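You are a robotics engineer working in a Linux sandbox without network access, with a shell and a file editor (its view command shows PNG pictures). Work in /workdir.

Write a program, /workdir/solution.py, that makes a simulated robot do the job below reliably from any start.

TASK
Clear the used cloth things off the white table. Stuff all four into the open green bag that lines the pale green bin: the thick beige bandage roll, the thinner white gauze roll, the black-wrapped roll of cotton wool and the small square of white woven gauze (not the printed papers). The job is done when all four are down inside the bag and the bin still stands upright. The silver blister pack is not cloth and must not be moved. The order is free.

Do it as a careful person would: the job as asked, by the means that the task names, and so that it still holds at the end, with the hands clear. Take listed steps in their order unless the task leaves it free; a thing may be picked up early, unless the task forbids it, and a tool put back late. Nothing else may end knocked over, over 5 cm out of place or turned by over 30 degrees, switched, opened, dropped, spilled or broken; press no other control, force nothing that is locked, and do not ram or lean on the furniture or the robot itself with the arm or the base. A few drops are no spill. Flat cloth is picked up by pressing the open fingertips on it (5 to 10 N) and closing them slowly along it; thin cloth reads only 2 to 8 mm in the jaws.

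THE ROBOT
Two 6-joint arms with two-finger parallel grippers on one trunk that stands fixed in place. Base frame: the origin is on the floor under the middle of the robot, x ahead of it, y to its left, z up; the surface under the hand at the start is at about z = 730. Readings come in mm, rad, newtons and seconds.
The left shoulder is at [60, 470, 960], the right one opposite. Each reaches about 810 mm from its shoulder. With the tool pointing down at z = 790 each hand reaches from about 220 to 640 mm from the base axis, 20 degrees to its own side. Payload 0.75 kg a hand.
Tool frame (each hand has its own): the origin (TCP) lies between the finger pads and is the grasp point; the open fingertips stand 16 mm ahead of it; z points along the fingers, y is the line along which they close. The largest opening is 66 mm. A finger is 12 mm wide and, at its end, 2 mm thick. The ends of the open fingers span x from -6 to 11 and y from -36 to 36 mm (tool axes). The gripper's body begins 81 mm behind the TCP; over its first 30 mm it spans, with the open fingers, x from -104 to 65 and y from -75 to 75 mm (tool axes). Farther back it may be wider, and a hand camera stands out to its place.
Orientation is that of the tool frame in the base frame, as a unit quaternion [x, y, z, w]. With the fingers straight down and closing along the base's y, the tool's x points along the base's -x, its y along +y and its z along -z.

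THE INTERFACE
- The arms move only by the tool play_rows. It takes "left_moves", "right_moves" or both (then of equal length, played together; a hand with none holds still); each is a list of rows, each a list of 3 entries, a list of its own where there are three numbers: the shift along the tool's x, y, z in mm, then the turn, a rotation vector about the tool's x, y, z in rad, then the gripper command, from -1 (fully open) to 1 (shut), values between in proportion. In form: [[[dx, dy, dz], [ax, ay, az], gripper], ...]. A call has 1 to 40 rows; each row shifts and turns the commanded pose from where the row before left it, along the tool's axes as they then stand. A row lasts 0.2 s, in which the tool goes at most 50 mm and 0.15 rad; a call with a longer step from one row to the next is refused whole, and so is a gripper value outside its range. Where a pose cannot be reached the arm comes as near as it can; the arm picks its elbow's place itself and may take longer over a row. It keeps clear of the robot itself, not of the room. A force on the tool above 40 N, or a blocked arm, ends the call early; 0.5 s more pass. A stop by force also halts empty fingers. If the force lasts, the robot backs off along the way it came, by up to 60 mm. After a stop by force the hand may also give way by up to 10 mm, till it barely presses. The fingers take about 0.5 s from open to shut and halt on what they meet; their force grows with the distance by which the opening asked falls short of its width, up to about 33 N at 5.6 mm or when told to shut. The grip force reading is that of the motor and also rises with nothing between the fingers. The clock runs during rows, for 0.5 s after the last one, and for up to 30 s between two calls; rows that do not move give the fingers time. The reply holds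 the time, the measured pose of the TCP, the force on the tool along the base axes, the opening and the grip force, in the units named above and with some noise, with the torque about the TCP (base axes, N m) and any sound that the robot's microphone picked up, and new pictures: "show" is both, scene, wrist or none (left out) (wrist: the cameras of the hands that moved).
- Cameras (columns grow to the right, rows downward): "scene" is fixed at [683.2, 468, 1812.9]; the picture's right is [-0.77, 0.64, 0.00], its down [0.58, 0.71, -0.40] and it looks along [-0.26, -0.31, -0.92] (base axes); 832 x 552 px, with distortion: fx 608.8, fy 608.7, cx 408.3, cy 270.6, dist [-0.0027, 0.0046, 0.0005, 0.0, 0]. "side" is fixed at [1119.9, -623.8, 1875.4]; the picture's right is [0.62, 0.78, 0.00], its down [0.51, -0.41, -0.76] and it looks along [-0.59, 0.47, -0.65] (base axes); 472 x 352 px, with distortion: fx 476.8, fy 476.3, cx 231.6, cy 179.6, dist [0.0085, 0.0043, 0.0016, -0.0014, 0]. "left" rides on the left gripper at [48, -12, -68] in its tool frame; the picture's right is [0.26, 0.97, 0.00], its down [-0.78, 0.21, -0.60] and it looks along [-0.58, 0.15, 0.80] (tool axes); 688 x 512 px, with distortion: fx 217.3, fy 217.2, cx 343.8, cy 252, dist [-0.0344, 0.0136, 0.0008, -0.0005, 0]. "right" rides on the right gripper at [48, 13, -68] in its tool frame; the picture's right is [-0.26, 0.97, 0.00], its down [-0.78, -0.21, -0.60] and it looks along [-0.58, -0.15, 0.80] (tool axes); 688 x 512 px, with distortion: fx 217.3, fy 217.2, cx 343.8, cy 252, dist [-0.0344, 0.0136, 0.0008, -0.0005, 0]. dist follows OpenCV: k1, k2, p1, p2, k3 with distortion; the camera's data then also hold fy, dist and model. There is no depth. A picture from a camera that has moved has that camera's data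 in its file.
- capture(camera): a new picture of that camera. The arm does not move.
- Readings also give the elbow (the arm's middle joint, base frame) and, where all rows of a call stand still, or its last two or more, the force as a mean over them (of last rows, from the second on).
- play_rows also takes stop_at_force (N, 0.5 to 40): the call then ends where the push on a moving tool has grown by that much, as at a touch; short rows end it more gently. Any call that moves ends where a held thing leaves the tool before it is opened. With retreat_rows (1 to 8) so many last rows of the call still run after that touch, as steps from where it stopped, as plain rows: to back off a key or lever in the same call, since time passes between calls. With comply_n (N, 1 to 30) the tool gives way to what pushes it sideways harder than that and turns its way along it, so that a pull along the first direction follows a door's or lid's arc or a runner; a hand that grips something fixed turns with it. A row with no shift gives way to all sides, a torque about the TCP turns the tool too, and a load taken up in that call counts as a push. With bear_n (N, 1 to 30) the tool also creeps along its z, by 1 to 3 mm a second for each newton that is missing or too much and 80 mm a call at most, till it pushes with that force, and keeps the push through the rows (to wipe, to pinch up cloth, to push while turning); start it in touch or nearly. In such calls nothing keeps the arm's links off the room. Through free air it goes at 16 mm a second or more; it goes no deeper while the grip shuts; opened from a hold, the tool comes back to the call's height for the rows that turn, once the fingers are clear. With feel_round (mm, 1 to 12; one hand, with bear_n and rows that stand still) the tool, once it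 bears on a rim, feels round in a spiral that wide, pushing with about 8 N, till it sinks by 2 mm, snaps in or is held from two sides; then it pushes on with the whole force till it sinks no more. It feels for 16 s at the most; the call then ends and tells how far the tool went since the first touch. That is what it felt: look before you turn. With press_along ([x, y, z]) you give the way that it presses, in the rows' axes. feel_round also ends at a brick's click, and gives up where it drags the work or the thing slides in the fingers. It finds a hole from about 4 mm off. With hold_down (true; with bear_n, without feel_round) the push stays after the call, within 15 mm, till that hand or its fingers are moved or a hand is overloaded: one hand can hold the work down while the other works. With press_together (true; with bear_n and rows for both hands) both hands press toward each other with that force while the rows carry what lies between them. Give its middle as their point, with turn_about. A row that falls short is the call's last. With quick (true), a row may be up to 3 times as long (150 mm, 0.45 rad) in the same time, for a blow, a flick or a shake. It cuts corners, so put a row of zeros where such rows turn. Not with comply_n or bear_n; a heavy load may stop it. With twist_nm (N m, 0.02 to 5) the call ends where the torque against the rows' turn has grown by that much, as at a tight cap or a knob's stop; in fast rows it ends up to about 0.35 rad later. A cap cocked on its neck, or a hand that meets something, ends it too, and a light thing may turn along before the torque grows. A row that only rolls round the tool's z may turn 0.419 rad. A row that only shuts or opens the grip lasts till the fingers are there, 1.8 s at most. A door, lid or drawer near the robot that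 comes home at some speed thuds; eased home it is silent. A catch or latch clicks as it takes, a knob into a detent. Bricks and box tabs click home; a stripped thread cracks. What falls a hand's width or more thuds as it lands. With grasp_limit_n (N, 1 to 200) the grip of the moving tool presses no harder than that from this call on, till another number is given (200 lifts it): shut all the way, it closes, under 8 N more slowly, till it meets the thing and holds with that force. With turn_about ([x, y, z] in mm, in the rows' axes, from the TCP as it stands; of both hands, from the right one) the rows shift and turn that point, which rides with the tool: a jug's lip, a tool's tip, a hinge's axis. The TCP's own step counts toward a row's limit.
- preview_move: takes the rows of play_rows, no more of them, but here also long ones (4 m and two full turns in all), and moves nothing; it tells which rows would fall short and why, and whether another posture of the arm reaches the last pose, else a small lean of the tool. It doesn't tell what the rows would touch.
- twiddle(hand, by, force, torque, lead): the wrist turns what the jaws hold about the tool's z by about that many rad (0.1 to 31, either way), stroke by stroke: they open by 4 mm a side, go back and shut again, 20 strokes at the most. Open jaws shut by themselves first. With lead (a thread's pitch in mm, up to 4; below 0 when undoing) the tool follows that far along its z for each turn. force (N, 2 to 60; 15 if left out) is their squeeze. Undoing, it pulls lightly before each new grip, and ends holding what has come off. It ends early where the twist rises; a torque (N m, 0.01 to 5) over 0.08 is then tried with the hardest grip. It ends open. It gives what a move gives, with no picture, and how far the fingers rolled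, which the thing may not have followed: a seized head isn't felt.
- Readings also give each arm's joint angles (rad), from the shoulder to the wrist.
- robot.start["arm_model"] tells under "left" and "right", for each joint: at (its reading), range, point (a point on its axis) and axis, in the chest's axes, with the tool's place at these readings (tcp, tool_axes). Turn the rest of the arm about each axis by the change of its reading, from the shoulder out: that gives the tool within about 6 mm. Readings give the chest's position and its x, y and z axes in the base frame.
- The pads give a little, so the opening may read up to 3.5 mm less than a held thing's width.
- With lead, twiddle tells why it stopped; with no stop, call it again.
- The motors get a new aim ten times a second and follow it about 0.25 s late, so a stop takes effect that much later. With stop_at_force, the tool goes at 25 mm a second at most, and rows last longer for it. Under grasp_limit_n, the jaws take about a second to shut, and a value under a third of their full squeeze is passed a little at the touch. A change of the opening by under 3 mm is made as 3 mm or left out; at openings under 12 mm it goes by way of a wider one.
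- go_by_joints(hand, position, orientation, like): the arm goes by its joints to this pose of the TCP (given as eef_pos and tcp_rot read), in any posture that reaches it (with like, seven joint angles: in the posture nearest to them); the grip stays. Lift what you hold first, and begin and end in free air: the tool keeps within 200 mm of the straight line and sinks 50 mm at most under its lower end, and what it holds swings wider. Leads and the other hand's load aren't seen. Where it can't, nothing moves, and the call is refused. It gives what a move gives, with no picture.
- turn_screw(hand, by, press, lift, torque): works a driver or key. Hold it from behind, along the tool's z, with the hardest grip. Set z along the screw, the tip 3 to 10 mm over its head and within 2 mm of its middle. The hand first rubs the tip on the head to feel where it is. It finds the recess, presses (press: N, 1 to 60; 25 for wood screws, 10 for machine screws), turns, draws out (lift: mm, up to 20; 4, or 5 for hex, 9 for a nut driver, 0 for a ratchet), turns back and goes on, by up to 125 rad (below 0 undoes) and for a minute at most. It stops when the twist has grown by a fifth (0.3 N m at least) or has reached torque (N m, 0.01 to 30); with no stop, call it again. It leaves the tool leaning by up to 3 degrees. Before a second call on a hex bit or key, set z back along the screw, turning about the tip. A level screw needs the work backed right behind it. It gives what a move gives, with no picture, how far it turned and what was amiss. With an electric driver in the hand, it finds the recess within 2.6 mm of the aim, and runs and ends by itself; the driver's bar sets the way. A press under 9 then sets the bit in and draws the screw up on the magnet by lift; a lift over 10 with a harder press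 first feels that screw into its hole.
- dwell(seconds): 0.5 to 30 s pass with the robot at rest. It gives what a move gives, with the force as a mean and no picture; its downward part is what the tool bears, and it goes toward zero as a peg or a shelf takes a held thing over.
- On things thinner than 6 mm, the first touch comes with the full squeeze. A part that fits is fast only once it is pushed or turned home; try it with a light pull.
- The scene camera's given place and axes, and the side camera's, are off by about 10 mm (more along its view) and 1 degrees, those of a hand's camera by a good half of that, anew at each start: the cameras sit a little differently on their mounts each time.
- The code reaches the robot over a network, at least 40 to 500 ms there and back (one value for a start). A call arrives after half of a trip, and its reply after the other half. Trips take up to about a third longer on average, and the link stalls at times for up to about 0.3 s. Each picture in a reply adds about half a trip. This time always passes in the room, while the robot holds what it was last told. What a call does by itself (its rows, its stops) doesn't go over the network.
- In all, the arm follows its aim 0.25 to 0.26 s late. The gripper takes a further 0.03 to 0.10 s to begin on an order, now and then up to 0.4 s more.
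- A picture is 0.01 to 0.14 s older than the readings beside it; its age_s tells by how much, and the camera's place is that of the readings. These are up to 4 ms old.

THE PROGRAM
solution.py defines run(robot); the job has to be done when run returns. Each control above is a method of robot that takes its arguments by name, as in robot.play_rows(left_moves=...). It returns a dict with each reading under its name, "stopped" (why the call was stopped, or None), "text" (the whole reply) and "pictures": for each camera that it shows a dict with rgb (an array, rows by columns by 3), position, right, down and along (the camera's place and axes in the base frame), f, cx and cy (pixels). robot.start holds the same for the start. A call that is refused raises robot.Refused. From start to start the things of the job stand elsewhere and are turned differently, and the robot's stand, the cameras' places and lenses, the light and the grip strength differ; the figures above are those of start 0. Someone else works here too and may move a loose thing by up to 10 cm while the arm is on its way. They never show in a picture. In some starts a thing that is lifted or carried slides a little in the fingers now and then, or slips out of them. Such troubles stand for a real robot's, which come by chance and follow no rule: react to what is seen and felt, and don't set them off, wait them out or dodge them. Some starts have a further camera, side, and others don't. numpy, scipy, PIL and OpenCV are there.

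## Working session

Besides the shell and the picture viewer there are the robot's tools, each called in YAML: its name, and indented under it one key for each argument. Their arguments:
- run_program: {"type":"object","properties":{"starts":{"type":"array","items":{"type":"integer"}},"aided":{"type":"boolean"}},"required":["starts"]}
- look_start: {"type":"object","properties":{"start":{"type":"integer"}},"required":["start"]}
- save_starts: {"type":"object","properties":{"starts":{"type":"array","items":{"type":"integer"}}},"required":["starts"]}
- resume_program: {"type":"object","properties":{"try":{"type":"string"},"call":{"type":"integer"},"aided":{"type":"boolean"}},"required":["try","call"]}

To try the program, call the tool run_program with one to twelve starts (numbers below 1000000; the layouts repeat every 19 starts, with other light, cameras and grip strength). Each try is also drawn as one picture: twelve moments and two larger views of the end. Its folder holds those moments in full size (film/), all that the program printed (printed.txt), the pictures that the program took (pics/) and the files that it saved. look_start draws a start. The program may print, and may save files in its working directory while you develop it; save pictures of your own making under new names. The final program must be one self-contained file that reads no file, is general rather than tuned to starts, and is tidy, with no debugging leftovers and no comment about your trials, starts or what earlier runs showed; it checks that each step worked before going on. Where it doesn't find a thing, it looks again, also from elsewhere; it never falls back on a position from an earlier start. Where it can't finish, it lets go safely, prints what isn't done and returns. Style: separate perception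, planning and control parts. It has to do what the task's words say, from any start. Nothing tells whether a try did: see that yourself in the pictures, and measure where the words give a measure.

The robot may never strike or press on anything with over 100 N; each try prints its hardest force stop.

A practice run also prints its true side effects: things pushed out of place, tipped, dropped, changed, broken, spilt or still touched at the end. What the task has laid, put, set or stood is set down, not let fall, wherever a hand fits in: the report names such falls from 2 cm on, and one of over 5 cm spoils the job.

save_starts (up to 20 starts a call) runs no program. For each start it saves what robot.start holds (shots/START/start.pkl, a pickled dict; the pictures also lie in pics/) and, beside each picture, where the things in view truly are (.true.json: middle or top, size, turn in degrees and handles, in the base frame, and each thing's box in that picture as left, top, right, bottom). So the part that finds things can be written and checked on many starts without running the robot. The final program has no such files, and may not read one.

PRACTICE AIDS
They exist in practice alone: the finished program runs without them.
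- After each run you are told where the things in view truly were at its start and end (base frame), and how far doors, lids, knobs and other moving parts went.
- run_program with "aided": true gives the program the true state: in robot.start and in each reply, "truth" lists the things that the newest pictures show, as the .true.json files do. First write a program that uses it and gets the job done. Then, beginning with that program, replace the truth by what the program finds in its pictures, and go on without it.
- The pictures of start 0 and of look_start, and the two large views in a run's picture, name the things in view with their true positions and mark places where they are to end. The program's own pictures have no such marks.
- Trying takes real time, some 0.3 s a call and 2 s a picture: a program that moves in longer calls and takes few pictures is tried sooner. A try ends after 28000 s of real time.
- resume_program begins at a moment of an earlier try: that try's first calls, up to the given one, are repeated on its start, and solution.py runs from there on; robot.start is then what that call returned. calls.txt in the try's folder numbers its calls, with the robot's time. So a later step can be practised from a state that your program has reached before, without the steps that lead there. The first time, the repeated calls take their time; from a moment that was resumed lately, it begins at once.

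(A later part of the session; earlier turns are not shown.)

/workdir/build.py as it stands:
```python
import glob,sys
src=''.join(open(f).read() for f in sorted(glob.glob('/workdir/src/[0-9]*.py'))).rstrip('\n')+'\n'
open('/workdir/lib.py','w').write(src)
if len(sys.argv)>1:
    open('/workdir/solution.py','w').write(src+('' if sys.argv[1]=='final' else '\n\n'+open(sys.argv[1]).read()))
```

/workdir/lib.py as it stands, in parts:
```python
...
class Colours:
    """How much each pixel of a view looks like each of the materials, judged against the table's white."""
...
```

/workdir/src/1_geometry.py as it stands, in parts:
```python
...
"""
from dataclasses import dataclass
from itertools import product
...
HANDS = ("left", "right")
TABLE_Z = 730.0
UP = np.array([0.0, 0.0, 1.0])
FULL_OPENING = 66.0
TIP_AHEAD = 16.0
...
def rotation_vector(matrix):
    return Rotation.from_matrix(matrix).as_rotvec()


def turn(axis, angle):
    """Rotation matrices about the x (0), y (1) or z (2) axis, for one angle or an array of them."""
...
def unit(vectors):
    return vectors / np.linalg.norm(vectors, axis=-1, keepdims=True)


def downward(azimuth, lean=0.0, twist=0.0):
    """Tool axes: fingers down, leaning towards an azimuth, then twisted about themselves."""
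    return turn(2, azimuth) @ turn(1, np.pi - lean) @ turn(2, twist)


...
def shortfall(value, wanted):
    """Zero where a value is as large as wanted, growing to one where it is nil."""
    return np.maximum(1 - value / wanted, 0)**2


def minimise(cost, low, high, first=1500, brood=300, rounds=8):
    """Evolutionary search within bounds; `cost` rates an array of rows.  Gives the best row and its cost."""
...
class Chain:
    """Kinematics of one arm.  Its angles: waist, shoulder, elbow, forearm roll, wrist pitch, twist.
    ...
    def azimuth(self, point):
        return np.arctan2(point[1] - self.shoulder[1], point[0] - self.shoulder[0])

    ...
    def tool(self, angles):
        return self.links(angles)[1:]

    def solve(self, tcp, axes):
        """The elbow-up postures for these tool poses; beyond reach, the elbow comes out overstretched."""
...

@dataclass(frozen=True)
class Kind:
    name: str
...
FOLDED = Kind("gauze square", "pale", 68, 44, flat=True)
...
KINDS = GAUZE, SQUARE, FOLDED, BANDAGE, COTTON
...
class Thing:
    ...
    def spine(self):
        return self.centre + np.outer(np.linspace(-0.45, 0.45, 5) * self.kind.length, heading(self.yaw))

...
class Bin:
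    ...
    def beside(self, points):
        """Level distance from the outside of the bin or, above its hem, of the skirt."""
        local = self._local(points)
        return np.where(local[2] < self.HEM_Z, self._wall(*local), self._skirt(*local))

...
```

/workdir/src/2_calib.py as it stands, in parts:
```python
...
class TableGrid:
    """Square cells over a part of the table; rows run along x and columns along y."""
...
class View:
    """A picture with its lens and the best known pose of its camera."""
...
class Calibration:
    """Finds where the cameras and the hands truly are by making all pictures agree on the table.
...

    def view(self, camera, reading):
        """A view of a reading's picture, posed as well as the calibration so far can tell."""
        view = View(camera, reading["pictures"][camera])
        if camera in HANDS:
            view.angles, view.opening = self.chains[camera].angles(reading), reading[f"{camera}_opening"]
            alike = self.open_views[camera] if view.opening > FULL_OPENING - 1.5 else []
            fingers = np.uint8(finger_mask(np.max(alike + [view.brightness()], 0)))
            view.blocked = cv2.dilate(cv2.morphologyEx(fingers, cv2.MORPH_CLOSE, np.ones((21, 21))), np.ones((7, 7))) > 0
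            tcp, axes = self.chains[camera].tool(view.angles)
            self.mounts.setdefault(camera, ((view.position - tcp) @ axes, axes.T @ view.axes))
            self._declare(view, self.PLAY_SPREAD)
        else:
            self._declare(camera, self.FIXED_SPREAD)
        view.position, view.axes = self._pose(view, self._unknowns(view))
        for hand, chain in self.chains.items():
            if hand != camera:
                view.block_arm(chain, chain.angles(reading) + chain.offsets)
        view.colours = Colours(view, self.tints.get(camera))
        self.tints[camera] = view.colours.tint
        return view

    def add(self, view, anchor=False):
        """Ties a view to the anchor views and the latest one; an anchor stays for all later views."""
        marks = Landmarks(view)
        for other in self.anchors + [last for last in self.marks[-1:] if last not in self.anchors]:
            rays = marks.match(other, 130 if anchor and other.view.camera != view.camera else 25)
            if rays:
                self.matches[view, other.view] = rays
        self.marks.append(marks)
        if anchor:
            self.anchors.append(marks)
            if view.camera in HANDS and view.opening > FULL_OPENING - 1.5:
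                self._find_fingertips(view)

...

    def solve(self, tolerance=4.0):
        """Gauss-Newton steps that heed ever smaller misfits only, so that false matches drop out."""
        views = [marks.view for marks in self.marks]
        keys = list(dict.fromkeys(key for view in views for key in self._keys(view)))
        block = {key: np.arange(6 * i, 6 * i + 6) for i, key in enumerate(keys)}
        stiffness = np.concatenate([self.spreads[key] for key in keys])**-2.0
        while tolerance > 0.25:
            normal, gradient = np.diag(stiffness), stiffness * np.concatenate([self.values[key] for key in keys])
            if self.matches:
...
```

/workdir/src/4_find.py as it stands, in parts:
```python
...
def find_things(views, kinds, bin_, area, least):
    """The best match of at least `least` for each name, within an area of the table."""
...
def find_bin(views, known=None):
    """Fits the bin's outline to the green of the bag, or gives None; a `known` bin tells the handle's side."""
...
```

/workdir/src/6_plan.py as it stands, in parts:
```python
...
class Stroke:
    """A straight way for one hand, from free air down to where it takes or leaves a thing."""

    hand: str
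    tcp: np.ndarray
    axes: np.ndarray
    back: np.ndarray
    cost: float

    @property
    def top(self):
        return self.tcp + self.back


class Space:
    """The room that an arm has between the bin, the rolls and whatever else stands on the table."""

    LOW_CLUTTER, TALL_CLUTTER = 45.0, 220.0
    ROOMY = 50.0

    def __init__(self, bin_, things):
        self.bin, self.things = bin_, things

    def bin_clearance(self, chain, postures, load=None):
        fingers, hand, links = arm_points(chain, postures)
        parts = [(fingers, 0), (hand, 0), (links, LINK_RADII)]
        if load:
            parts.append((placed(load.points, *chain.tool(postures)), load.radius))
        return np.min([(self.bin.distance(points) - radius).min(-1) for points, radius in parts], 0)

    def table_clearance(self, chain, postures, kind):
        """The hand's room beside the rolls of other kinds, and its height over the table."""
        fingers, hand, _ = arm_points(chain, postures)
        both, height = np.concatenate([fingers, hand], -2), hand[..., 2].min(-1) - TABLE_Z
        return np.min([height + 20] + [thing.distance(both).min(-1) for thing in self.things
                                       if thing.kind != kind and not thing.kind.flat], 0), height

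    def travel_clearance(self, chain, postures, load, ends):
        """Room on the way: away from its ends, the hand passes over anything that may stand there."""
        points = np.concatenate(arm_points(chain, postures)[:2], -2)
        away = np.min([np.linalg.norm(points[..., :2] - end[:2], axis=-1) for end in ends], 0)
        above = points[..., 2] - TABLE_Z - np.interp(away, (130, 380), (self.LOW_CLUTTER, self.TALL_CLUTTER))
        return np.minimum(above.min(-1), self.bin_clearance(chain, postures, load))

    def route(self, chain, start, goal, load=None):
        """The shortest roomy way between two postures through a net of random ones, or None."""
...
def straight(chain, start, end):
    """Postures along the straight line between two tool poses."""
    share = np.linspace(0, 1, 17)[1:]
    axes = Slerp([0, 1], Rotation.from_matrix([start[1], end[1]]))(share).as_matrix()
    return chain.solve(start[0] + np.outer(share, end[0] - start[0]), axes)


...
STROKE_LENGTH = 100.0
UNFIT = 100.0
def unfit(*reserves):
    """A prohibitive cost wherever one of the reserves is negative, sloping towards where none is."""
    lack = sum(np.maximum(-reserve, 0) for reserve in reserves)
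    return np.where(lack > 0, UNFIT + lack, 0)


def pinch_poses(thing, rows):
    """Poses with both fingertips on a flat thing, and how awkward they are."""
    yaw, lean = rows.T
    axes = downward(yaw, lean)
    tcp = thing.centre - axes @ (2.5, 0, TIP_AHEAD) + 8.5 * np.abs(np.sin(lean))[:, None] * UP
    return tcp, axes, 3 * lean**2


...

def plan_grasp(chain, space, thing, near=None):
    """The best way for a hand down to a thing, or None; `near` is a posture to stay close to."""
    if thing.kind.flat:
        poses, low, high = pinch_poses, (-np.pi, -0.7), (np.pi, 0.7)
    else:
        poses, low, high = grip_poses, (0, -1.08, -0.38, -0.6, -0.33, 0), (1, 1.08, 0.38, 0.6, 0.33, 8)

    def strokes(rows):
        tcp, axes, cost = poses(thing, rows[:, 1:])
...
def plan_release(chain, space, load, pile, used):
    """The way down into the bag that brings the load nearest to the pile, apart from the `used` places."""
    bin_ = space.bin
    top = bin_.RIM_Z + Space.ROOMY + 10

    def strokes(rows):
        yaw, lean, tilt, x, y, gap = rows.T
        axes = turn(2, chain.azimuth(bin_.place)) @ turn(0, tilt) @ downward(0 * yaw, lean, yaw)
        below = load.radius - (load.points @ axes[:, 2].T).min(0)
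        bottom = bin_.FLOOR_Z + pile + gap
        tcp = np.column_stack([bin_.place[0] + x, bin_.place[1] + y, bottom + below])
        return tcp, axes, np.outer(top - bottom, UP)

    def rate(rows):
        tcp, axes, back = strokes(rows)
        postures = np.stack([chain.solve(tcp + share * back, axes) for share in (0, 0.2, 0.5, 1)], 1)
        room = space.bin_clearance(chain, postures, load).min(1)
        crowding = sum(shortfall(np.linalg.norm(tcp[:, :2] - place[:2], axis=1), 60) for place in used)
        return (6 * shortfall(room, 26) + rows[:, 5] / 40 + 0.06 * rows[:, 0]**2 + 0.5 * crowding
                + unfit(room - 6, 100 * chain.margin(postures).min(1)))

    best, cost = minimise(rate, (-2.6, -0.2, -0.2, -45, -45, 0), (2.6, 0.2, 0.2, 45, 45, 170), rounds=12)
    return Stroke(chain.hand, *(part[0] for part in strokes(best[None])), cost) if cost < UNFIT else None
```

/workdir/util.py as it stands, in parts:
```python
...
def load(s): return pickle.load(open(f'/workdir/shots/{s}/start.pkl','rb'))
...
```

```bash
cd /workdir && python3 - <<'E'
p='src/6_plan.py';s=open(p).read()
i=s.index('def plan_grasp(')
s=s[:i]+'''def rate_strokes(chain, space, kind, tcp, axes, back, awkwardness):
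    """The cost of strokes down to the table: their awkwardness, strained postures and lack of room."""
    postures = np.stack([chain.solve(tcp + share * back, axes) for share in (0, 0.3, 0.65, 1)], 1)
    margin = chain.margin(postures).min(1)
    cost = (awkwardness + shortfall(margin.clip(0), 0.2) + 0.12 * postures[:, 0, 3]**2 + 0.04 * postures[:, 0, 5]**2
            + unfit(100 * margin))
    fit = cost < UNFIT
    by_bin = space.bin_clearance(chain, postures[fit]).min(1)
    by_rolls, height = np.min(space.table_clearance(chain, postures[fit], kind), -1)
    cost[fit] += (4 * shortfall(by_bin, 45) + 2 * shortfall(by_rolls, 18) + 2 * shortfall(height, 40)
                  + unfit(by_bin - 3, by_rolls - 2, height - 8))
    return cost + 50 * ~fit


def best_stroke(chain, strokes, rate, low, high, **effort):
    """The cheapest of the strokes that rows within bounds stand for, or None if none is fit."""
    best, cost = minimise(rate, low, high, **effort)
    return Stroke(*(part[0] for part in strokes(best[None])[:3]), cost) if cost < UNFIT else None


def plan_grasp(chain, space, thing, near=None):
    """The best way for a hand down to a thing, or None; `near` is a posture to stay close to."""
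    if thing.kind.flat:
        poses, low, high = pinch_poses, (-np.pi, -0.7), (np.pi, 0.7)
    else:
        poses, low, high = grip_poses, (0, -1.08, -0.38, -0.6, -0.33, 0), (1, 1.08, 0.38, 0.6, 0.33, 8)

    def strokes(rows):
        tcp, axes, awkwardness = poses(thing, rows[:, 1:])
        back = STROKE_LENGTH * unit(rows[:, :1] * UP - axes[..., 2])
        detour = 0 if near is None else np.linalg.norm(chain.solve(tcp + back, axes) - near, axis=1)
        return tcp, axes, back, awkwardness + 0.2 * np.abs(rows[:, 0]) + detour

    return best_stroke(chain, strokes, lambda rows: rate_strokes(chain, space, thing.kind, *strokes(rows)),
                       (-0.2, *low), (1.5, *high), first=12000, rounds=10)


def plan_set_down(chain, space, hold, spots):
    """The way to lay a held thing on one of these free spots, well away from the bin, or None."""
    spots = np.array(spots)

    def strokes(rows):
        centre, spin = np.c_[spots[np.int32(rows[:, 0])], np.full(len(rows), hold.thing.centre[2])], turn(2, rows[:, 1])
        tcp = centre + spin @ (hold.grasp.tcp - hold.thing.centre)
        return tcp, spin @ hold.grasp.axes, spin @ hold.grasp.back, 3 * shortfall(space.bin.beside(centre), 220) + centre[:, 0] / 100

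    return best_stroke(chain, strokes, lambda rows: rate_strokes(chain, space, hold.thing.kind, *strokes(rows)),
                       (0, -1.5), (len(spots) - 1e-6, 1.5))


def plan_release(chain, space, load, used):
    """The way down into the bag that brings the load nearest to its floor, apart from the `used` places."""
    bin_ = space.bin
    top = bin_.RIM_Z + Space.ROOMY + 10

    def strokes(rows):
        yaw, lean, tilt, x, y, gap = rows.T
        axes = turn(2, chain.azimuth(bin_.place)) @ turn(0, tilt) @ downward(0 * yaw, lean, yaw)
        below = load.radius - (load.points @ axes[:, 2].T).min(0)
        bottom = bin_.FLOOR_Z + gap
        tcp = np.column_stack([bin_.place[0] + x, bin_.place[1] + y, bottom + below])
        return tcp, axes, np.outer(top - bottom, UP)

    def rate(rows):
        tcp, axes, back = strokes(rows)
        postures = np.stack([chain.solve(tcp + share * back, axes) for share in (0, 0.2, 0.5, 1)], 1)
        room = space.bin_clearance(chain, postures, load).min(1)
        crowding = sum(shortfall(np.linalg.norm(tcp[:, :2] - place[:2], axis=1), 60) for place in used)
        return (6 * shortfall(room, 26) + rows[:, 5] / 20 + 0.06 * rows[:, 0]**2 + 0.5 * crowding
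                + unfit(room - 6, 100 * chain.margin(postures).min(1)))

    return best_stroke(chain, strokes, rate, (-2.6, -0.2, -0.2, -45, -45, 0), (2.6, 0.2, 0.2, 45, 45, 170), rounds=12)


def plan_look(chain, space, place, twist=0.0, distance=380.0):
    """A posture with room round it in which the fingers point at a place on the table, or None."""
    target = np.append(place, TABLE_Z)

    def postures(rows):
        axes = downward(chain.azimuth(target) + rows[:, 0], rows[:, 1], twist)
        return chain.solve(target - distance * rows[:, 2:] * axes[..., 2], axes)

    def rate(rows):
        room = space.travel_clearance(chain, postures(rows), None, [target])
        return (((rows - (0, 0.2, 1))**2).sum(1)
                + unfit(100 * (chain.margin(postures(rows)) - 0.1), room - Space.ROOMY))

    best, cost = minimise(rate, (-0.8, -0.3, 0.6), (0.8, 1.0, 1.5), first=600, brood=100)
    return postures(best[None])[0] if cost < UNFIT else None
'''
s=s.replace("def best_stroke(chain, strokes","def best_stroke(strokes").replace("best_stroke(chain, strokes,","best_stroke(strokes,")
s=s.replace('''    hand: str
    tcp: np.ndarray''','''    tcp: np.ndarray''').replace("A straight way for one hand,","A straight way for a hand,")
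i=s.index('@dataclass\nclass Load');j=s.index('@dataclass\nclass Stroke')
s=s[:i]+s[j:]
s=s.replace('''        return self.tcp + self.back

''','''        return self.tcp + self.back


@dataclass
class Hold:
    """A thing in a hand, as a row of balls in the tool's frame."""

    hand: str
    thing: Thing
    grasp: Stroke

    @property
    def points(self):
        if self.thing.kind.flat:
            return np.array([[-15.0, 0, TIP_AHEAD], [15.0, 0, TIP_AHEAD]])
        return (self.thing.spine() - self.grasp.tcp) @ self.grasp.axes

    @property
    def radius(self):
        return 20.0 if self.thing.kind.flat else self.thing.kind.radius

''',1)
s=s.replace("load=None","hold=None").replace("if load:","if hold:").replace("load.points","hold.points").replace("load.radius","hold.radius").replace(", load",", hold").replace("brings the load","brings a held thing")
s=s.replace('''    yaw, lean = rows.T
    axes = downward(yaw, lean)
    tcp = thing.centre - axes @ (2.5, 0, TIP_AHEAD) + 8.5 * np.abs(np.sin(lean))[:, None] * UP
    return tcp, axes, 3 * lean**2''','''    yaw, lean = rows.T
    axes = downward(yaw, lean)
    tcp = thing.centre - axes @ (2.5, 0, TIP_AHEAD) + 8.5 * np.abs(np.sin(lean))[:, None] * UP
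    narrowness = 1 - thing.kind.width / thing.kind.length
    return tcp, axes, 3 * lean**2 + 4 * narrowness * np.sin(yaw - thing.yaw)**2''')
open(p,'w').write(s)

p='src/2_calib.py';s=open(p).read()
s=s.replace('''    def view(self, camera, reading):
        """A view of a reading's picture, posed as well as the calibration so far can tell."""''','''    def views(self, reading, anchor=False):
        """Posed views of a reading's pictures, which also refine the calibration."""
        views = [self._view(camera, reading) for camera in reading["pictures"]]
        tolerance = (20 if self.anchors else 40) if anchor else 4
        for view in views:
            self._add(view, anchor and (view.camera in HANDS or view.camera not in self.seen))
        self._solve(tolerance)
        return views

    def _view(self, camera, reading):''')
s=s.replace("    def add(self, view, anchor=False):","    def _add(self, view, anchor):").replace("    def solve(self, tolerance=4.0):","    def _solve(self, tolerance):")
s=s.replace("self._add(view, anchor and (view.camera in HANDS or view.camera not in self.seen))","self._add(view, anchor)")
open(p,'w').write(s)
E
cat > src/7_control.py <<'E'


# ======================================================================== Control

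class Setback(Exception):
    """A step did not work out."""


class Link:
    """The way to the robot; keeps its newest reading."""

    def __init__(self, robot):
        self.robot, self.reading = robot, robot.start

    def play(self, hand, rows, show="none", **options):
        """Plays rows for one hand; gives the reason if they were stopped on the way."""
        try:
            self.reading = self.robot.play_rows(**{f"{hand}_moves": rows}, show=show, **options)
        except self.robot.Refused as refusal:
            return f"refused: {refusal}"
        return self.reading["stopped"]


class Arm:
    """Moves one hand through true postures, allowing for the sag and the friction of its soft joints."""

    ROW_TURN, MOST_ROWS = 0.11, 40
    FRICTION, REVERSAL = np.radians([0.25, 1.0, 0.5, 0.3, 0.4, 0.3]), np.radians(1.0)
    PINCH_PRESS, PINCH_GIVE = 7.0, 8.0
    EMPTY_OPENING = 0.9

    def __init__(self, link, chain):
        self.link, self.chain, self.hand = link, chain, chain.hand
        self.aim = chain.tool(self.angles)
        self.drag = np.zeros(6)
        self.grip = -1.0

    @property
    def angles(self):
        return self.chain.angles(self.link.reading)

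    @property
    def posture(self):
        return self.angles + self.chain.offsets

    @property
    def pose(self):
        return self.chain.tool(self.posture)

    @property
    def opening(self):
        return self.link.reading[f"{self.hand}_opening"]

    @property
    def holding(self):
        return self.grip == 1 and self.opening > self.EMPTY_OPENING

    def is_near(self, tcp, axes):
        return np.linalg.norm(self.pose[0] - tcp) < 30 and np.linalg.norm(rotation_vector(self.pose[1].T @ axes)) < 0.25

    def _play(self, rows, show="none", **options):
        stopped = self.link.play(self.hand, rows, show, **options)
        if stopped:
            self.aim, self.drag = self.chain.tool(self.angles), np.zeros(6)
            raise Setback(f"the {self.hand} arm stopped: {stopped}")

    def _work_fingers(self, grips, **options):
        self.grip = grips[-1]
        self._play([[[0, 0, 0], [0, 0, 0], grip] for grip in grips], **options)

    def _aims(self, postures):
        """The angles to aim at: ahead of the postures by the present sag, and by friction as joints reverse."""
        lead = self.chain.solve(*self.aim) - self.posture - self.FRICTION * self.drag
        aims = []
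        for posture, travel in zip(postures, np.diff(postures, axis=0, prepend=[self.posture])):
            self.drag = np.clip(self.drag + travel / self.REVERSAL, -1, 1)
            aims.append(posture + lead + self.FRICTION * self.drag)
        return np.array(aims)

    def _rows(self, aims, step):
        """Rows through these angles that begin and end slowly; the aim moves on to their end."""
        tcps, tools = self.chain.tool(aims)
        tcps, tools = np.vstack([[self.aim[0]], tcps]), Rotation.from_matrix(np.vstack([[self.aim[1]], tools]))
        sizes = np.maximum(np.linalg.norm(np.diff(tcps, axis=0), axis=1) / step,
                           (tools[:-1].inv() * tools[1:]).magnitude() / self.ROW_TURN)
        along = np.append(0, np.cumsum(sizes + 1e-6))
        count = int(along[-1]) + 3
        pace = np.minimum(np.minimum(np.arange(1, count + 1), np.arange(count, 0, -1)), 3)
        marks = np.minimum(np.cumsum(pace) / pace.sum() * along[-1], along[-1])
        rows = []
        for tcp, axes in zip(np.column_stack([np.interp(marks, along, c) for c in tcps.T]),
                             Slerp(along, tools)(marks).as_matrix()):
            rows.append([((tcp - self.aim[0]) @ self.aim[1]).tolist(),
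                         rotation_vector(self.aim[1].T @ axes).tolist(), self.grip])
            self.aim = tcp, axes
        return rows

    def follow(self, postures, step=30.0, **options):
        """Plays a path at `step` a row at the most."""
        rows = self._rows(self._aims(postures), step)
        for first in range(0, len(rows), self.MOST_ROWS):
            self._play(rows[first:first + self.MOST_ROWS], **options)

    def slide(self, stroke, shares, **options):
        """Goes along a stroke in stages, each of which makes up for the error of the one before."""
        for share in shares:
            self.follow(straight(self.chain, self.pose, (stroke.tcp + share * stroke.back, stroke.axes)), 20.0, **options)

    def open(self, opening=FULL_OPENING):
        self._work_fingers([1 - 2 * opening / FULL_OPENING] * 4)

    def grasp(self):
        self._work_fingers([-0.5, 0.0, 0.5] + [1.0] * 4)

    def pinch(self):
        """Presses the fingertips on the table and draws them together slowly."""
        height, press = self.pose[0][2], dict(bear_n=self.PINCH_PRESS, press_along=(-UP @ self.aim[1]).tolist())
        self._work_fingers([self.grip] * 10, **press)
        self._work_fingers(np.linspace(self.grip, 1, 16).tolist() + [1.0] * 3, **press)
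        self.aim = self.aim[0] + (self.pose[0][2] - height - self.PINCH_GIVE) * UP, self.aim[1]

    def photograph(self, show):
        self._work_fingers([self.grip], show=show)
        return self.link.reading
E
cat > src/8_task.py <<'E'


# ======================================================================== Task

class Job:
    """Picks and stows one thing after another, and keeps what is known of the table."""

    TABLE = TableGrid((200, -400), (800, 700), 4.0)
    WORK_PLACE = np.array([400.0, -10.0])
    PARKED = np.array([0.0, -0.34, 1.59, 0.0, 1.9, 0.0])
    LIKELY, CERTAIN = 0.55, 0.8
    TOUCH = 14.0
    MOST_SETBACKS = 14

    def __init__(self, robot):
        self.link = Link(robot)
        chains = {hand: Chain(hand, robot.start) for hand in HANDS}
        self.calibration = Calibration(chains)
        self.arms = {hand: Arm(self.link, chain) for hand, chain in chains.items()}
        self.busy = self.arms["left"]
        self.bin = self.hold = None
        self.lying, self.stowed, self.vacated, self.tried = {}, {}, [], []

    @property
    def space(self):
        return Space(self.bin, list(self.lying.values()))

    @property
    def wanted(self):
        return [kind for kind in KINDS if kind.name not in self.stowed]

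    # ---- moving and looking

    def travel(self, arm, goal):
        """Takes an arm to a posture, after the other one has made way."""
        if arm is not self.busy:
            self.travel(self.busy, self.PARKED)
            self.busy = arm
        path = self.space.route(arm.chain, arm.posture, goal, self.hold)
        if path is None:
            raise Setback(f"no free way for the {arm.hand} arm")
        arm.follow(path)

    def look_at(self, hand, place, twist=0.0, anchor=False):
        """Views of a place from above by a hand's camera, and by the scene camera at the same time."""
        arm = self.arms[hand]
        posture = plan_look(arm.chain, self.space, place, twist)
        if posture is None:
            return []
        self.travel(arm, posture)
        return self.calibration.views(arm.photograph("wrist" if anchor else "both"), anchor)

    def survey(self):
        """Calibrates on a few views of the bin and of the table, and finds the bin and the things."""
        views = self.calibration.views(self.link.reading, anchor=True)
        self.bin = find_bin(views)
        if self.bin is None:
            raise Setback("the bin is not in view")
        for place, twist in ((self.bin.place, 0.4), (self.WORK_PLACE, -0.6), (self.WORK_PLACE, 0.2)):
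            views += self.look_at("left", place, twist, anchor=True)
        self.bin = find_bin(views) or self.bin
        self.lying = find_things(views, KINDS, self.bin, self.TABLE, self.LIKELY)

    def search(self):
        """Looks over the table from ever more sides, until all that is not yet stowed is found."""
        views = []
        for hand, place in (("left", self.WORK_PLACE), ("left", self.bin.place + (-110, 200)),
                            ("left", self.bin.place + (200, -130)), ("right", self.WORK_PLACE + (60, 60)),
                            ("right", self.WORK_PLACE + (40, -230))):
            views += self.look_at(hand, place)
            self.lying = find_things(views, self.wanted, self.bin, self.TABLE, self.LIKELY)
            if all(kind.name in self.lying for kind in self.wanted):
                break

    def look_closely(self, arm, thing):
        """The thing as the hand's camera now sees it; its neighbours are brought up to date as well."""
        views = self.calibration.views(arm.photograph("wrist"))
        found = find_things(views, self.wanted, self.bin, TableGrid(thing.place - 140, thing.place + 140, 4.0), self.LIKELY)
        if thing.kind.name not in found:
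            raise Setback(f"the {thing.kind.name} is not where it was")
        self.lying.update(found)
        return found[thing.kind.name]

    # ---- picking

    def choose(self):
        """The easiest thing, with its arm.  Only the left arm reaches the bin; the right one passes things over."""
        options = []
        for thing, arm in product(self.lying.values(), self.arms.values()):
            passing = arm.hand == "right"
            if passing and (not self.free_spots(thing) or options and min(option[0] for option in options) < 2.5):
                continue
            grasp = plan_grasp(arm.chain, self.space, thing)
            if grasp:
                options.append((grasp.cost + 2.5 * passing + self.tried.count((thing.kind.name, arm.hand)), arm, thing, grasp))
        if not options:
            raise Setback("no way to get at the " + " or the ".join(self.lying))
        return min(options, key=lambda option: option[0])[1:]

    def free_spots(self, thing):
        return [spot for spot in self.vacated if np.linalg.norm(spot - thing.place) > 40
                and all(np.linalg.norm(spot - other.place) > 80 for other in self.lying.values() if other is not thing)]

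    def line_up(self, arm, thing, grasp):
        """Brings the hand over a thing, again and again if need be, until a close look confirms the grasp."""
        for _ in range(4):
            self.travel(arm, arm.chain.solve(grasp.top, grasp.axes))
            thing = self.look_closely(arm, thing)
            grasp = plan_grasp(arm.chain, self.space, thing, near=arm.posture)
            if grasp is None:
                break
            if arm.is_near(grasp.top, grasp.axes):
                return thing, grasp
        raise Setback(f"the {arm.hand} hand cannot get at the {thing.kind.name}")

    def pick(self):
        arm, thing, grasp = self.choose()
        self.tried.append((thing.kind.name, arm.hand))
        thing, grasp = self.line_up(arm, thing, grasp)
        if thing.kind.flat:
            arm.open(np.interp(thing.kind.width, (44, 70), (56, 46)))
        try:
            arm.slide(grasp, (1, 0.5))
            if np.linalg.norm(self.look_closely(arm, thing).place - thing.place) > 12:
                raise Setback(f"the {thing.kind.name} has moved")
            if thing.kind.flat:
                arm.slide(grasp, (0.2, 0.06), stop_at_force=self.TOUCH)
                arm.pinch()
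            else:
                arm.slide(grasp, (0.2, 0.06, 0), stop_at_force=self.TOUCH)
                arm.grasp()
            if not arm.holding:
                raise Setback(f"the fingers missed the {thing.kind.name}")
            del self.lying[thing.kind.name]
            self.hold = Hold(arm.hand, thing, grasp)
        finally:
            if not self.hold:
                arm.open()
            arm.slide(grasp, (0.5, 1))
        self.check_hold()
        self.vacated.append(thing.place)

    def check_hold(self):
        if not self.arms[self.hold.hand].holding:
            raise Setback(f"the {self.hold.thing.kind.name} has slipped out")

    # ---- putting down

    def lower_and_let_go(self, arm, stroke, stages):
        """Lowers the held thing until it is at the stroke's end or meets something, and leaves it there."""
        try:
            arm.slide(stroke, stages)
            self.check_hold()
            with suppress(Setback):
                arm.slide(stroke, (0,), stop_at_force=self.TOUCH)
            arm.open()
            self.hold = None
        finally:
            arm.slide(stroke, (*stages[::-1][:2], 1))

    def pass_over(self):
        """Lays the right hand's thing down where the left hand can get at it."""
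        arm, thing = self.arms["right"], self.hold.thing
        stroke = plan_set_down(arm.chain, self.space, self.hold, self.free_spots(thing) or [thing.place]) or self.hold.grasp
        self.travel(arm, arm.chain.solve(stroke.top, stroke.axes))
        self.lower_and_let_go(arm, stroke, (0.5, 0.15))
        self.lying = {}

    def stow(self):
        arm, name = self.arms["left"], self.hold.thing.kind.name
        for _ in range(3):
            release = plan_release(arm.chain, self.space, self.hold, self.stowed.values())
            if release is None:
                break
            self.travel(arm, arm.chain.solve(release.top, release.axes))
            self.check_hold()
            seen = find_bin(self.calibration.views(arm.photograph("both")), self.bin)
            if seen and np.linalg.norm(seen.place - self.bin.place) < 10 and abs(seen.yaw - self.bin.yaw) < 0.1:
                self.stowed[name] = release.tcp
                return self.lower_and_let_go(arm, release, (1, 0.8, 0.5, 0.2))
            self.bin = seen or self.bin
        raise Setback("no way into the bag")

    # ---- the whole

    def recover(self):
        """Takes stock after a setback: a lost thing is looked for anew, with all the others."""
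        if self.hold and self.arms[self.hold.hand].holding:
            self.stowed.pop(self.hold.thing.kind.name, None)
            return
        self.hold, self.lying = None, {}
        self.busy.open()

    def step(self):
        """Does the next thing; False when nothing more is to be found on the table."""
        if self.hold:
            self.stow() if self.hold.hand == "left" else self.pass_over()
        elif self.lying:
            self.pick()
        else:
            self.search()
            return bool(self.lying)
        return True

    def work(self):
        self.survey()
        setbacks = 0
        while setbacks < self.MOST_SETBACKS:
            try:
                if not self.step():
                    break
            except Setback as setback:
                print(f"Setback: {setback}.")
                setbacks += 1
                self.recover()
        self.travel(self.busy, self.PARKED)


def run(robot):
    job = Job(robot)
    job.work()
    missing = sorted({kind.name for kind in job.wanted})
    print("Not done: " + ", ".join(missing) + " not in the bag." if missing else "All four things are in the bag.")
E
sed -i 's/^from dataclasses import dataclass/from contextlib import suppress\nfrom dataclasses import dataclass/' src/1_geometry.py
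cat > dev.py <<'E'
import pickle,time
np.set_printoptions(suppress=True,precision=1,linewidth=200)
TN={'gauze square':'gauze swab','gauze roll':'gauze bandage','bandage roll':'crepe bandage','cotton wool roll':'cotton wool roll'}
_run=run
def run(robot):
    F=open('trace.txt','w');S={'views':[],'T':{t['name']:t for t in robot.start.get('truth',[])}};J=[]
    def P(*a): print('%6.1f'%J[0].link.reading['clock'],*a,file=F,flush=True)
    def wrap(cls,name,after,before=None):
        f=getattr(cls,name) if not isinstance(cls,dict) else cls[name]
        def g(*a,**k):
            if before: before(*a,**k)
            try: r=f(*a,**k)
            except Setback as e:
                if name in('step','follow'): P('  !!',name,e)
                raise
            if after: after(r,*a,**k)
            return r
        g.__dict__=f.__dict__
        if isinstance(cls,dict): cls[name]=g
        else: setattr(cls,name,g)
    def tr(n): 
        t=S['T'].get(TN.get(n,n));return None if t is None else np.array(t['centre'])
    wrap(Job,'__init__',lambda r,j,rb:J.append(j))
    def played(r,l,h,rows,show='none',**k):
        for t in l.reading.get('truth',[]) or []: S['T'][t['name']]=t
        for ln in l.reading['text'].split('\n'):
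            if 'sound' in ln or 'heard' in ln: P('  ##',ln)
    wrap(Link,'play',played)
    def fol(r,a,q,step=30,**k):
        p,R=a.chain.tool(q[-1]);P('   mv',a.hand[0],a.pose[0],'err',a.pose[0]-p,'%.1f'%np.degrees(np.linalg.norm(rotation_vector(R.T@a.pose[1]))),'F',np.array(a.link.reading[a.hand+'_ft_force']),'op',a.opening)
    wrap(Arm,'follow',fol)
    def vw(r,c,reading,anchor=False):
        S['views'].append((reading['clock'],r,dict(S['T'])))
        P('  views',len(S['views'])-1,[(v.camera,sum(len(m[0]) for k,m in c.matches.items() if v in k)) for v in r],[c.values[v][:3] for v in r if v in c.values])
    wrap(Calibration,'views',vw)
    def ft(r,*a):
        P('  found',' | '.join('%s%s %s %.0f s%.2f e%s'%(n[:7],'F'*(x.kind is FOLDED),x.place,np.degrees(x.yaw),x.score,None if tr(n) is None else x.place-tr(n)[:2]) for n,x in r.items()))
    wrap(globals(),'find_things',ft)
    def fb(r,*a):
        t=S['T'].get('waste bin')
        P('  bin',r and (r.place,round(np.degrees(r.yaw)%360)),'%.3f'%find_bin.misfit,r and t and (r.place-t['centre'][:2],round((np.degrees(r.yaw)-t['yaw']+180)%360-180)))
    wrap(globals(),'find_bin',fb)
    wrap(Job,'choose',lambda r,j:P('PICK',r[0].hand,r[1].kind.name,'cost %.1f'%r[2].cost))
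    def lu(r,j,arm,*a):
        x,k=r;q=arm.chain.solve(k.tcp,k.axes);S['x']=x;S['k']=k;S['before']=tr(x.kind.name)
        P('  lined',k.tcp,'cost %.1f lean %.0f tilt %.0f clear %.0f'%(k.cost,np.degrees(np.arccos(-k.axes[2,2])),np.degrees(np.arcsin(k.axes[2,1])),j.space.bin_clearance(arm.chain,q)))
    wrap(Job,'line_up',lu)
    def gr(r,a):
        if S['T']: J[0].link.reading=J[0].link.reading;S['views'].append((0,[View(a.hand,a.photograph('wrist')['pictures'][a.hand])],{}))
        b=tr(S['x'].kind.name)
        P('GRIP op',a.opening,'off',(a.pose[0]-S['k'].tcp),'shifted',None if b is None or S['before'] is None else b-S['before'])
    wrap(Arm,'grasp',gr);wrap(Arm,'pinch',gr)
    wrap(globals(),'plan_release',lambda r,c,sp,h,u:P('STOW',r and (r.tcp,round(r.cost,1),round(float(sp.bin_clearance(c,c.solve(r.tcp,r.axes),h))))))
    wrap(Job,'search',None,lambda j:P('SEARCH'));wrap(Job,'pass_over',None,lambda j:P('PASS'));wrap(Job,'step',None)
    try: _run(robot)
    finally:
        P('END cpu %.0f'%time.process_time(),{h:np.degrees(a.chain.offsets) for h,a in J[0].arms.items()})
        for _,vs,_ in S['views']:
            for v in vs:
                v.tint=v.colours and v.colours.tint;v.colours=None;v.rgb=cv2.imencode('.png',v.rgb)[1];v.blocked=cv2.imencode('.png',np.uint8(v.blocked))[1]
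        pickle.dump([(t,[v.__dict__ for v in vs],T) for t,vs,T in S['views']],open('views.pkl','wb'))
E
python3 build.py dev.py && python3 -c "import solution" && sed -n 1,60p src/6_plan.py | head -5; tail -c 200 src/4_find.py
```

```text
# ======================================================================== Planning

@dataclass
class Stroke:
ans([0, 90, 180, 270])], 5, 3)
    best = fit([best.x], 2.5, 1)
    find_bin.misfit = 2 * best.cost / green.sum()
    return Bin(best.x[:2], best.x[2]) if 2 * best.cost < 0.12 * green.sum() else None
```

run_program:
  starts: [0]
  aided: true

```text
start 0: the program ran to its end; ended at 301 s after 129 calls; force stops 0; side effects: gauze roll is still touched; picture: runs/007_start0/film.png
truly, at the start (base frame, mm): blister pack middle [523.0, -186.0, 732.0], turned -150.0 degrees; crepe bandage middle [459.0, 30.0, 750.0]; waste bin middle [407.0, 331.0, 861.0], turned -47.0 degrees; gauze bandage middle [320.0, 30.0, 745.0]; cotton wool roll middle [450.0, -79.0, 747.0]; gauze swab middle [320.0, -90.0, 731.0], its own corners [[300.0, -135.0, 731.0], [365.0, -110.0, 731.0], [340.0, -45.0, 731.0], [275.0, -70.0, 731.0]], 100% lying open; hand gel pump bottle pump middle [312.0, -575.0, 928.0], slid to -0.0 (shut 0.0, open 13.0); lid middle [310.0, -670.0, 940.0], turned 100.0 degrees; lid middle [405.0, -540.0, 859.0], turned 80.0 degrees; bin liner middle [409.0, 329.0, 875.0]; hand gel pump bottle middle [310.0, -565.0, 818.0], turned 100.0 degrees; bin handle middle [523.0, 222.0, 891.0], turned to -0.0 degrees (shut 0.0, open 220.0); medicine bottle middle [405.0, -540.0, 798.0], turned 80.0 degrees; water bottle middle [310.0, -670.0, 836.0], turned 100.0 degrees; rubber stamp middle [300.0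, -475.0, 769.0], turned 80.0 degrees; inspection card middle [405.0, -435.0, 730.0], its own corners [[352.0, -478.0, 730.0], [462.0, -472.0, 730.0], [458.0, -392.0, 730.0], [348.0, -398.0, 730.0]], 100% lying open
truly, at the end (base frame, mm): blister pack middle [523.0, -186.0, 732.0], turned -150.0 degrees; crepe bandage middle [459.0, 30.0, 750.0]; waste bin middle [407.0, 331.0, 861.0], turned -47.0 degrees; gauze bandage middle [302.0, 471.0, 1152.0]; cotton wool roll middle [450.0, -79.0, 747.0]; gauze swab middle [400.0, 331.0, 739.0], its own corners [[361.0, 337.0, 735.0], [391.0, 290.0, 736.0], [437.0, 331.0, 738.0], [411.0, 369.0, 736.0]], 68% lying open; hand gel pump bottle pump middle [312.0, -575.0, 928.0], slid to -0.0 (shut 0.0, open 13.0); lid middle [310.0, -670.0, 940.0], turned 100.0 degrees; lid middle [405.0, -540.0, 859.0], turned 80.0 degrees; bin liner middle [409.0, 329.0, 875.0]; hand gel pump bottle middle [310.0, -565.0, 818.0], turned 100.0 degrees; medicine bottle middle [405.0, -540.0, 798.0], turned 80.0 degrees; water bottle middle [310.0, -670.0, 836.0], turned 100.0 degrees; rubber stamp middle [300.0, -475.0, 769.0], turned 80.0 degrees; bin handle middle [523.0, 222.0, 891.0], turned to -0.0 degrees (shut 0.0, open 220.0); inspection card middle [405.0, -435.0, 730.0], its own corners [[352.0, -478.0, 730.0], [462.0, -472.0, 730.0], [458.0, -392.0, 730.0], [348.0, -398.0, 730.0]], 100% lying open
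truly, parts that move: hand gel pump bottle pump slides from 0 (shut) to 13 (open) mm: -0 at the start, -0 to -0 on the way, -0 at the end; bin handle turns from 0 (shut) to 220 (open) degrees: -0 at the start, -0 to -0 on the way, -0 at the end; Monday lid turns from 0 (shut) to 125 (open) degrees: -0 at the start, -0 to -0 on the way, -0 at the end; Tuesday lid turns from 0 (shut) to 125 (open) degrees: -0 at the start, -0 to -0 on the way, -0 at the end; tweezer arm turns from 0 (shut) to 2 (open) degrees: -0 at the start, -0 to -0 on the way, -0 at the end; Wednesday lid turns from 0 (shut) to 125 (open) degrees: -0 at the start, -0 to -0 on the way, -0 at the end; Thursday lid turns from 0 (shut) to 125 (open) degrees: -0 at the start, -0 to -0 on the way, -0 at the end
Setback: no way into the bag.
Setback: no way into the bag.
Setback: no way into the bag.
Setback: no way into the bag.
Setback: no way into the bag.
Setback: no way into the bag.
Setback: no way into the bag.
Setback: no way into the bag.
Setback: no way into the bag.
Setback: no way into the bag.
Setback: no way into the bag.
Setback: no way into the bag.
Setback: no way into the bag.
Setback: no way into the bag.
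Not done: bandage roll, cotton wool roll, gauze roll not in the bag.
```

```bash
cd /workdir && head -75 runs/007_start0/trace.txt | cut -c1-260
```

```text
   0.0   views 0 [('scene', 124), ('right', 122), ('left', 110), ('side', 86)] [array([ 0.1,  0.1, -0. ]), array([ 0. , -0. ,  0.1])]
   0.0   bin (array([405.6, 332.6]), 312) 0.035 (array([-1.4,  1.6]), -1)
   6.4    mv l [ 334.5  363.9 1101.6] err [-0.3  2.9 -0.2] 0.4 F [10.8 -4.9  8. ] op 65.9
   7.1   views 1 [('left', 73)] [array([ 0.5,  0.3, -0.1])]
  11.5    mv l [ 352.2   47.1 1097. ] err [-4.6 -4.5 -5.9] 1.4 F [-8.6 15.2 -8.4] op 65.9
  12.3   views 2 [('left', 196)] [array([-0.1,  0.2, -0.1])]
  15.7    mv l [ 358.6   46.3 1094.8] err [ 1.8 -4.4 -7.6] 0.4 F [ 15.8 -23.7  13.8] op 65.9
  16.4   views 3 [('left', 126)] [array([ 0.4,  0.2, -0.3])]
  16.4   bin (array([399.6, 330.2]), 313) 0.037 (array([-7.4, -0.8]), 0)
  16.4   found bandage [453.9  32. ] 197 s0.97 e[-5.1  2. ] | gauze r [316.4  29.5] 91 s0.94 e[-3.6 -0.5] | gauze s [316.8 -89.1] 110 s0.84 e[-3.2  0.9] | cotton  [448.2 -73.5] 182 s0.74 e[-1.8  5.5]
  16.4 PICK left gauze square cost 0.3
  27.7    mv l [305.7 -60.5 853.2] err [0.9 2.1 7.5] 0.5 F [ 3.5 -4.7  6.7] op 65.9
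  28.4   views 4 [('left', 96)] [array([-0.2,  0.2,  0.5])]
  28.4   found gauze s [316.8 -89.8] 111 s0.95 e[-3.2  0.2] | bandage [450.8  29.2] 197 s0.83 e[-8.2 -0.8] | gauze r [317.6  25.8] 90 s0.81 e[-2.4 -4.2] | cotton  [454.5 -74.2] 183 s0.76 e[4.5 4.8]
  28.4   lined [316.  -87.9 749.4] cost 0.3 lean 16 tilt 0 clear 69
  32.9    mv l [303.9 -59.6 841.2] err [-0.5  2.7 -4.2] 0.8 F [-7.8 18.9  1.2] op 46.1
  34.5    mv l [311.1 -78.2 801.1] err [ 0.9 -3.1  3.7] 0.3 F [-9.  21.4  3.3] op 46.1
  35.2   views 5 [('left', 0)] [array([0., 0., 0.])]
  35.2   found gauze s [317.3 -88.2] 21 s0.95 e[-2.7  1.8] | bandage [442.8  24.9] 193 s0.80 e[-16.2  -5.1] | gauze r [304.5  24.2] 125 s0.74 e[-15.5  -5.8]
  38.0    mv l [313.3 -83.  769.9] err [-0.4 -0.2  1.3] 0.4 F [-8.8 21.1  4.9] op 46.1
  39.3    mv l [314.7 -86.  755.1] err [-0.6  0.4 -0.1] 0.2 F [-10.7  22.5   4.2] op 46.1
  56.9 GRIP op 2.5 off [ 4.8 -5.8 -3.3] shifted [ 5. -7.  4.]
  58.7    mv l [304.8 -64.7 778.5] err [ -5.4  10.4 -19. ] 2.4 F [  9.2 -22.2  -6.1] op 2.5
  60.5    mv l [302.6 -61.  843.4] err [-1.8  1.3 -2. ] 0.9 F [  6.2 -14.9  -6.6] op 2.5
  60.5 STOW (array([390.1, 334.9, 775.3]), np.float64(1.3), 15)
  67.3    mv l [ 387.5  336.  1095.8] err [-2.6  1.1  4.6] 2.4 F [15.7 -5.9  5.8] op 2.5
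  68.0   views 7 [('scene', 284), ('left', 146)] [array([ 0.4, -0.3, -0.1])]
  68.0   bin (array([400. , 330.7]), 314) 0.098 (array([-7. , -0.3]), 1)
  70.9    mv l [ 389.4  335.  1090. ] err [-0.7  0.1 -1.2] 0.3 F [-15.9   6.5 -11.5] op 2.5
  72.6    mv l [ 393.2  334.2 1029.7] err [ 3.1 -0.7  1.6] 0.6 F [ 3.8 -0.7  6.9] op 2.5
  74.6    mv l [390.9 333.  931.1] err [ 0.8 -1.9 -2.1] 0.3 F [ 2.6 -0.8  6.6] op 2.5
  76.5    mv l [390.8 333.  838.8] err [ 0.7 -1.9  0.4] 0.3 F [ 3.3 -0.2  7. ] op 2.5
  79.6    mv l [392.3 333.8 774. ] err [ 2.2 -1.1 -1.2] 0.2 F [ 4.4 -1.3  5.7] op 2.5
  83.3    mv l [387.1 336.9 839.7] err [-3.   2.   1.2] 0.9 F [-3.7 -0.2 -9.2] op 65.9
  85.3    mv l [391.  336.7 934.3] err [0.9 1.8 1. ] 0.8 F [-1.3  0.  -9.9] op 65.9
  87.9    mv l [ 387.1  336.7 1093.7] err [-3.   1.8  2.5] 0.7 F [ -6.3   2.7 -10.5] op 65.9
  87.9 PICK left gauze roll cost 0.3
  94.2    mv l [303.8  20.9 846.9] err [-1.3 -2.3 -6.2] 0.7 F [ 2.4 -4.4  5.5] op 65.9
  95.1   views 8 [('left', 16)] [array([-0.1, -0.2,  0.7])]
  95.1   found gauze r [317.5  28.4] 88 s0.97 e[-2.5 -1.6] | cotton  [453.  -74.6] 179 s0.78 e[3.  4.4]
  98.5    mv l [317.9  24.  853.1] err [-0.3  0.5 -0.1] 0.6 F [-5.9  9.9  0.7] op 65.9
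  99.3   views 9 [('left', 196)] [array([0.3, 0.6, 0.8])]
  99.3   found gauze r [314.6  29. ] 93 s0.97 e[-5.4 -1. ] | bandage [455.2  33.1] 197 s0.97 e[-3.8  3.1] | cotton  [427.5 -52.1] 93 s0.82 e[-22.5  26.9]
  99.3   lined [314.6  28.4 753.3] cost 0.3 lean 3 tilt 0 clear 54
 101.6    mv l [316.7  24.  852.1] err [ 1.4  1.3 -1.1] 0.3 F [-5.8 13.  -0.2] op 65.9
 103.1    mv l [315.1  23.5 804.4] err [ 0.1 -2.1  1.1] 0.5 F [ 3.5 -5.   5.3] op 65.9
 103.9   views 10 [('left', 149)] [array([-0.1, -0.2,  1. ])]
 103.9   found gauze r [314.5  27.8] 90 s0.98 e[-5.5 -2.2] | bandage [459.7  33.7] 197 s0.97 e[0.7 3.7] | cotton  [422.3 -51. ] 89 s0.73 e[-27.7  28. ]
 106.5    mv l [312.3  28.  772.6] err [-2.5  0.7 -0.7] 0.3 F [-2.3  4.9  4.2] op 65.9
 107.7    mv l [316.   28.6 759. ] err [ 1.3  0.5 -0.4] 0.2 F [-1.1  0.5  4.5] op 65.9
 108.9    mv l [316.5  27.4 754.5] err [ 1.9 -1.   1.1] 0.8 F [ 3.2 -6.   5.1] op 65.9
 111.8 GRIP op 21.2 off [ 0.1  2.2 -3.4] shifted [0. 0. 0.]
 113.6    mv l [314.8  25.5 804. ] err [-0.1 -0.1  0.7] 0.3 F [-2.3  3.4 -9.2] op 20.9
 115.2    mv l [314.9  22.9 853.7] err [-0.4  0.2  0.5] 0.4 F [-1.4  3.9 -8.8] op 20.9
 115.2 STOW (array([402. , 320.9, 766.5]), np.float64(1.5), 14)
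 121.2    mv l [ 397.8  322.  1087.5] err [-4.2  1.1  5. ] 1.4 F [14.1 -7.   5.6] op 20.9
 122.0   views 12 [('scene', 297), ('left', 137)] [array([-0.7, -0.5, -0.2])]
 122.0   bin None 0.135 None
 122.0 STOW (array([402. , 320.9, 766.5]), np.float64(1.5), 14)
 126.1    mv l [ 400.6  322.8 1081.4] err [-1.4  1.9 -1.1] 0.6 F [-12.    5.6 -10.4] op 20.9
 126.8   views 13 [('scene', 299), ('left', 141)] [array([-0.2, -0.5, -0.6])]
 126.8   bin None 0.139 None
 126.8 STOW (array([402. , 320.9, 766.5]), np.float64(1.5), 14)
 131.1    mv l [ 402.   320.9 1081.1] err [-0.   0.  -1.4] 0.4 F [-12.6   5.2 -10.1] op 20.9
 131.8   views 14 [('scene', 291), ('left', 139)] [array([-0.4,  0. , -0.2])]
 131.8   bin None 0.138 None
 131.8   !! step no way into the bag
 131.8 STOW (array([402. , 320.9, 766.5]), np.float64(1.5), 14)
 136.0    mv l [ 402.   319.8 1081.2] err [ 0.  -1.1 -1.3] 0.3 F [-9.5  4.6 -9.6] op 20.9
 136.8   views 15 [('scene', 304), ('left', 146)] [array([ 0.1, -0.2,  0. ])]
 136.8   bin None 0.139 None
 136.8 STOW (array([402. , 320.9, 766.5]), np.float64(1.5), 14)
 140.2    mv l [ 403.2  319.9 1082.2] err [ 1.2 -1.  -0.4] 0.2 F [ 1.7 -1.5  0.1] op 20.9
 140.9   views 16 [('scene', 288), ('left', 141)] [array([-0.1, -0.5, -0.4])]
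 140.9   bin None 0.141 None
```

```bash
cd /workdir && cat > vv.py <<'E'
from lib import *
import pickle,glob
np.set_printoptions(suppress=True,precision=1,linewidth=200)
def loadviews(d):
    out=[]
    for t,vs,T in pickle.load(open(f'{d}/views.pkl','rb')):
        V=[]
        for x in vs:
            v=View.__new__(View);v.__dict__.update(x);v.rgb=cv2.imdecode(v.rgb,1);v.blocked=cv2.imdecode(v.blocked,0)>0;V.append(v)
        out.append((t,V,T))
    return out
def colour(v):
    if v.colours is None: v.colours=Colours(v,v.tint)
    return v
def bright(v): return np.uint8(np.clip(v.rgb[...,::-1]*(200/np.percentile(v.rgb,92)),0,255)).copy()
def evid(v):
    c=colour(v).colours;e=np.dstack([c.black+c.pale,c.green+c.pale,c.brown+c.pale]).clip(0,1);e[v.blocked]=e[v.blocked]*.3+.3
    return np.uint8(e*255)
def tile(ims,nc,w=688,h=512):
    o=[]
    for im in ims:
        s=min(w/im.shape[1],h/im.shape[0]);im=cv2.resize(im,None,fx=s,fy=s,interpolation=cv2.INTER_AREA);c=np.zeros((h,w,3),np.uint8);c[:im.shape[0],:im.shape[1]]=im[:h,:w];o.append(c)
    while len(o)%nc:o.append(o[0]*0)
    cv2.imwrite('v/a.png',np.vstack([np.hstack(o[i:i+nc]) for i in range(0,len(o),nc)]))
if __name__=='__main__':
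    import sys
    L=loadviews(glob.glob('runs/'+sys.argv[1])[0]);ims=[]
    for a in sys.argv[2:]:
        for v in L[int(a.rstrip('h'))][1]:
            if a[-1]=='h' and v.camera not in HANDS: continue
            ims+=[bright(v)]+([evid(v)] if v.tint else [])
    tile(ims,4,400,300) if len(ims)>4 else tile(ims,2)
E
python3 vv.py 007_start0 12 9 10 5 4
```

```text
(no output)
```

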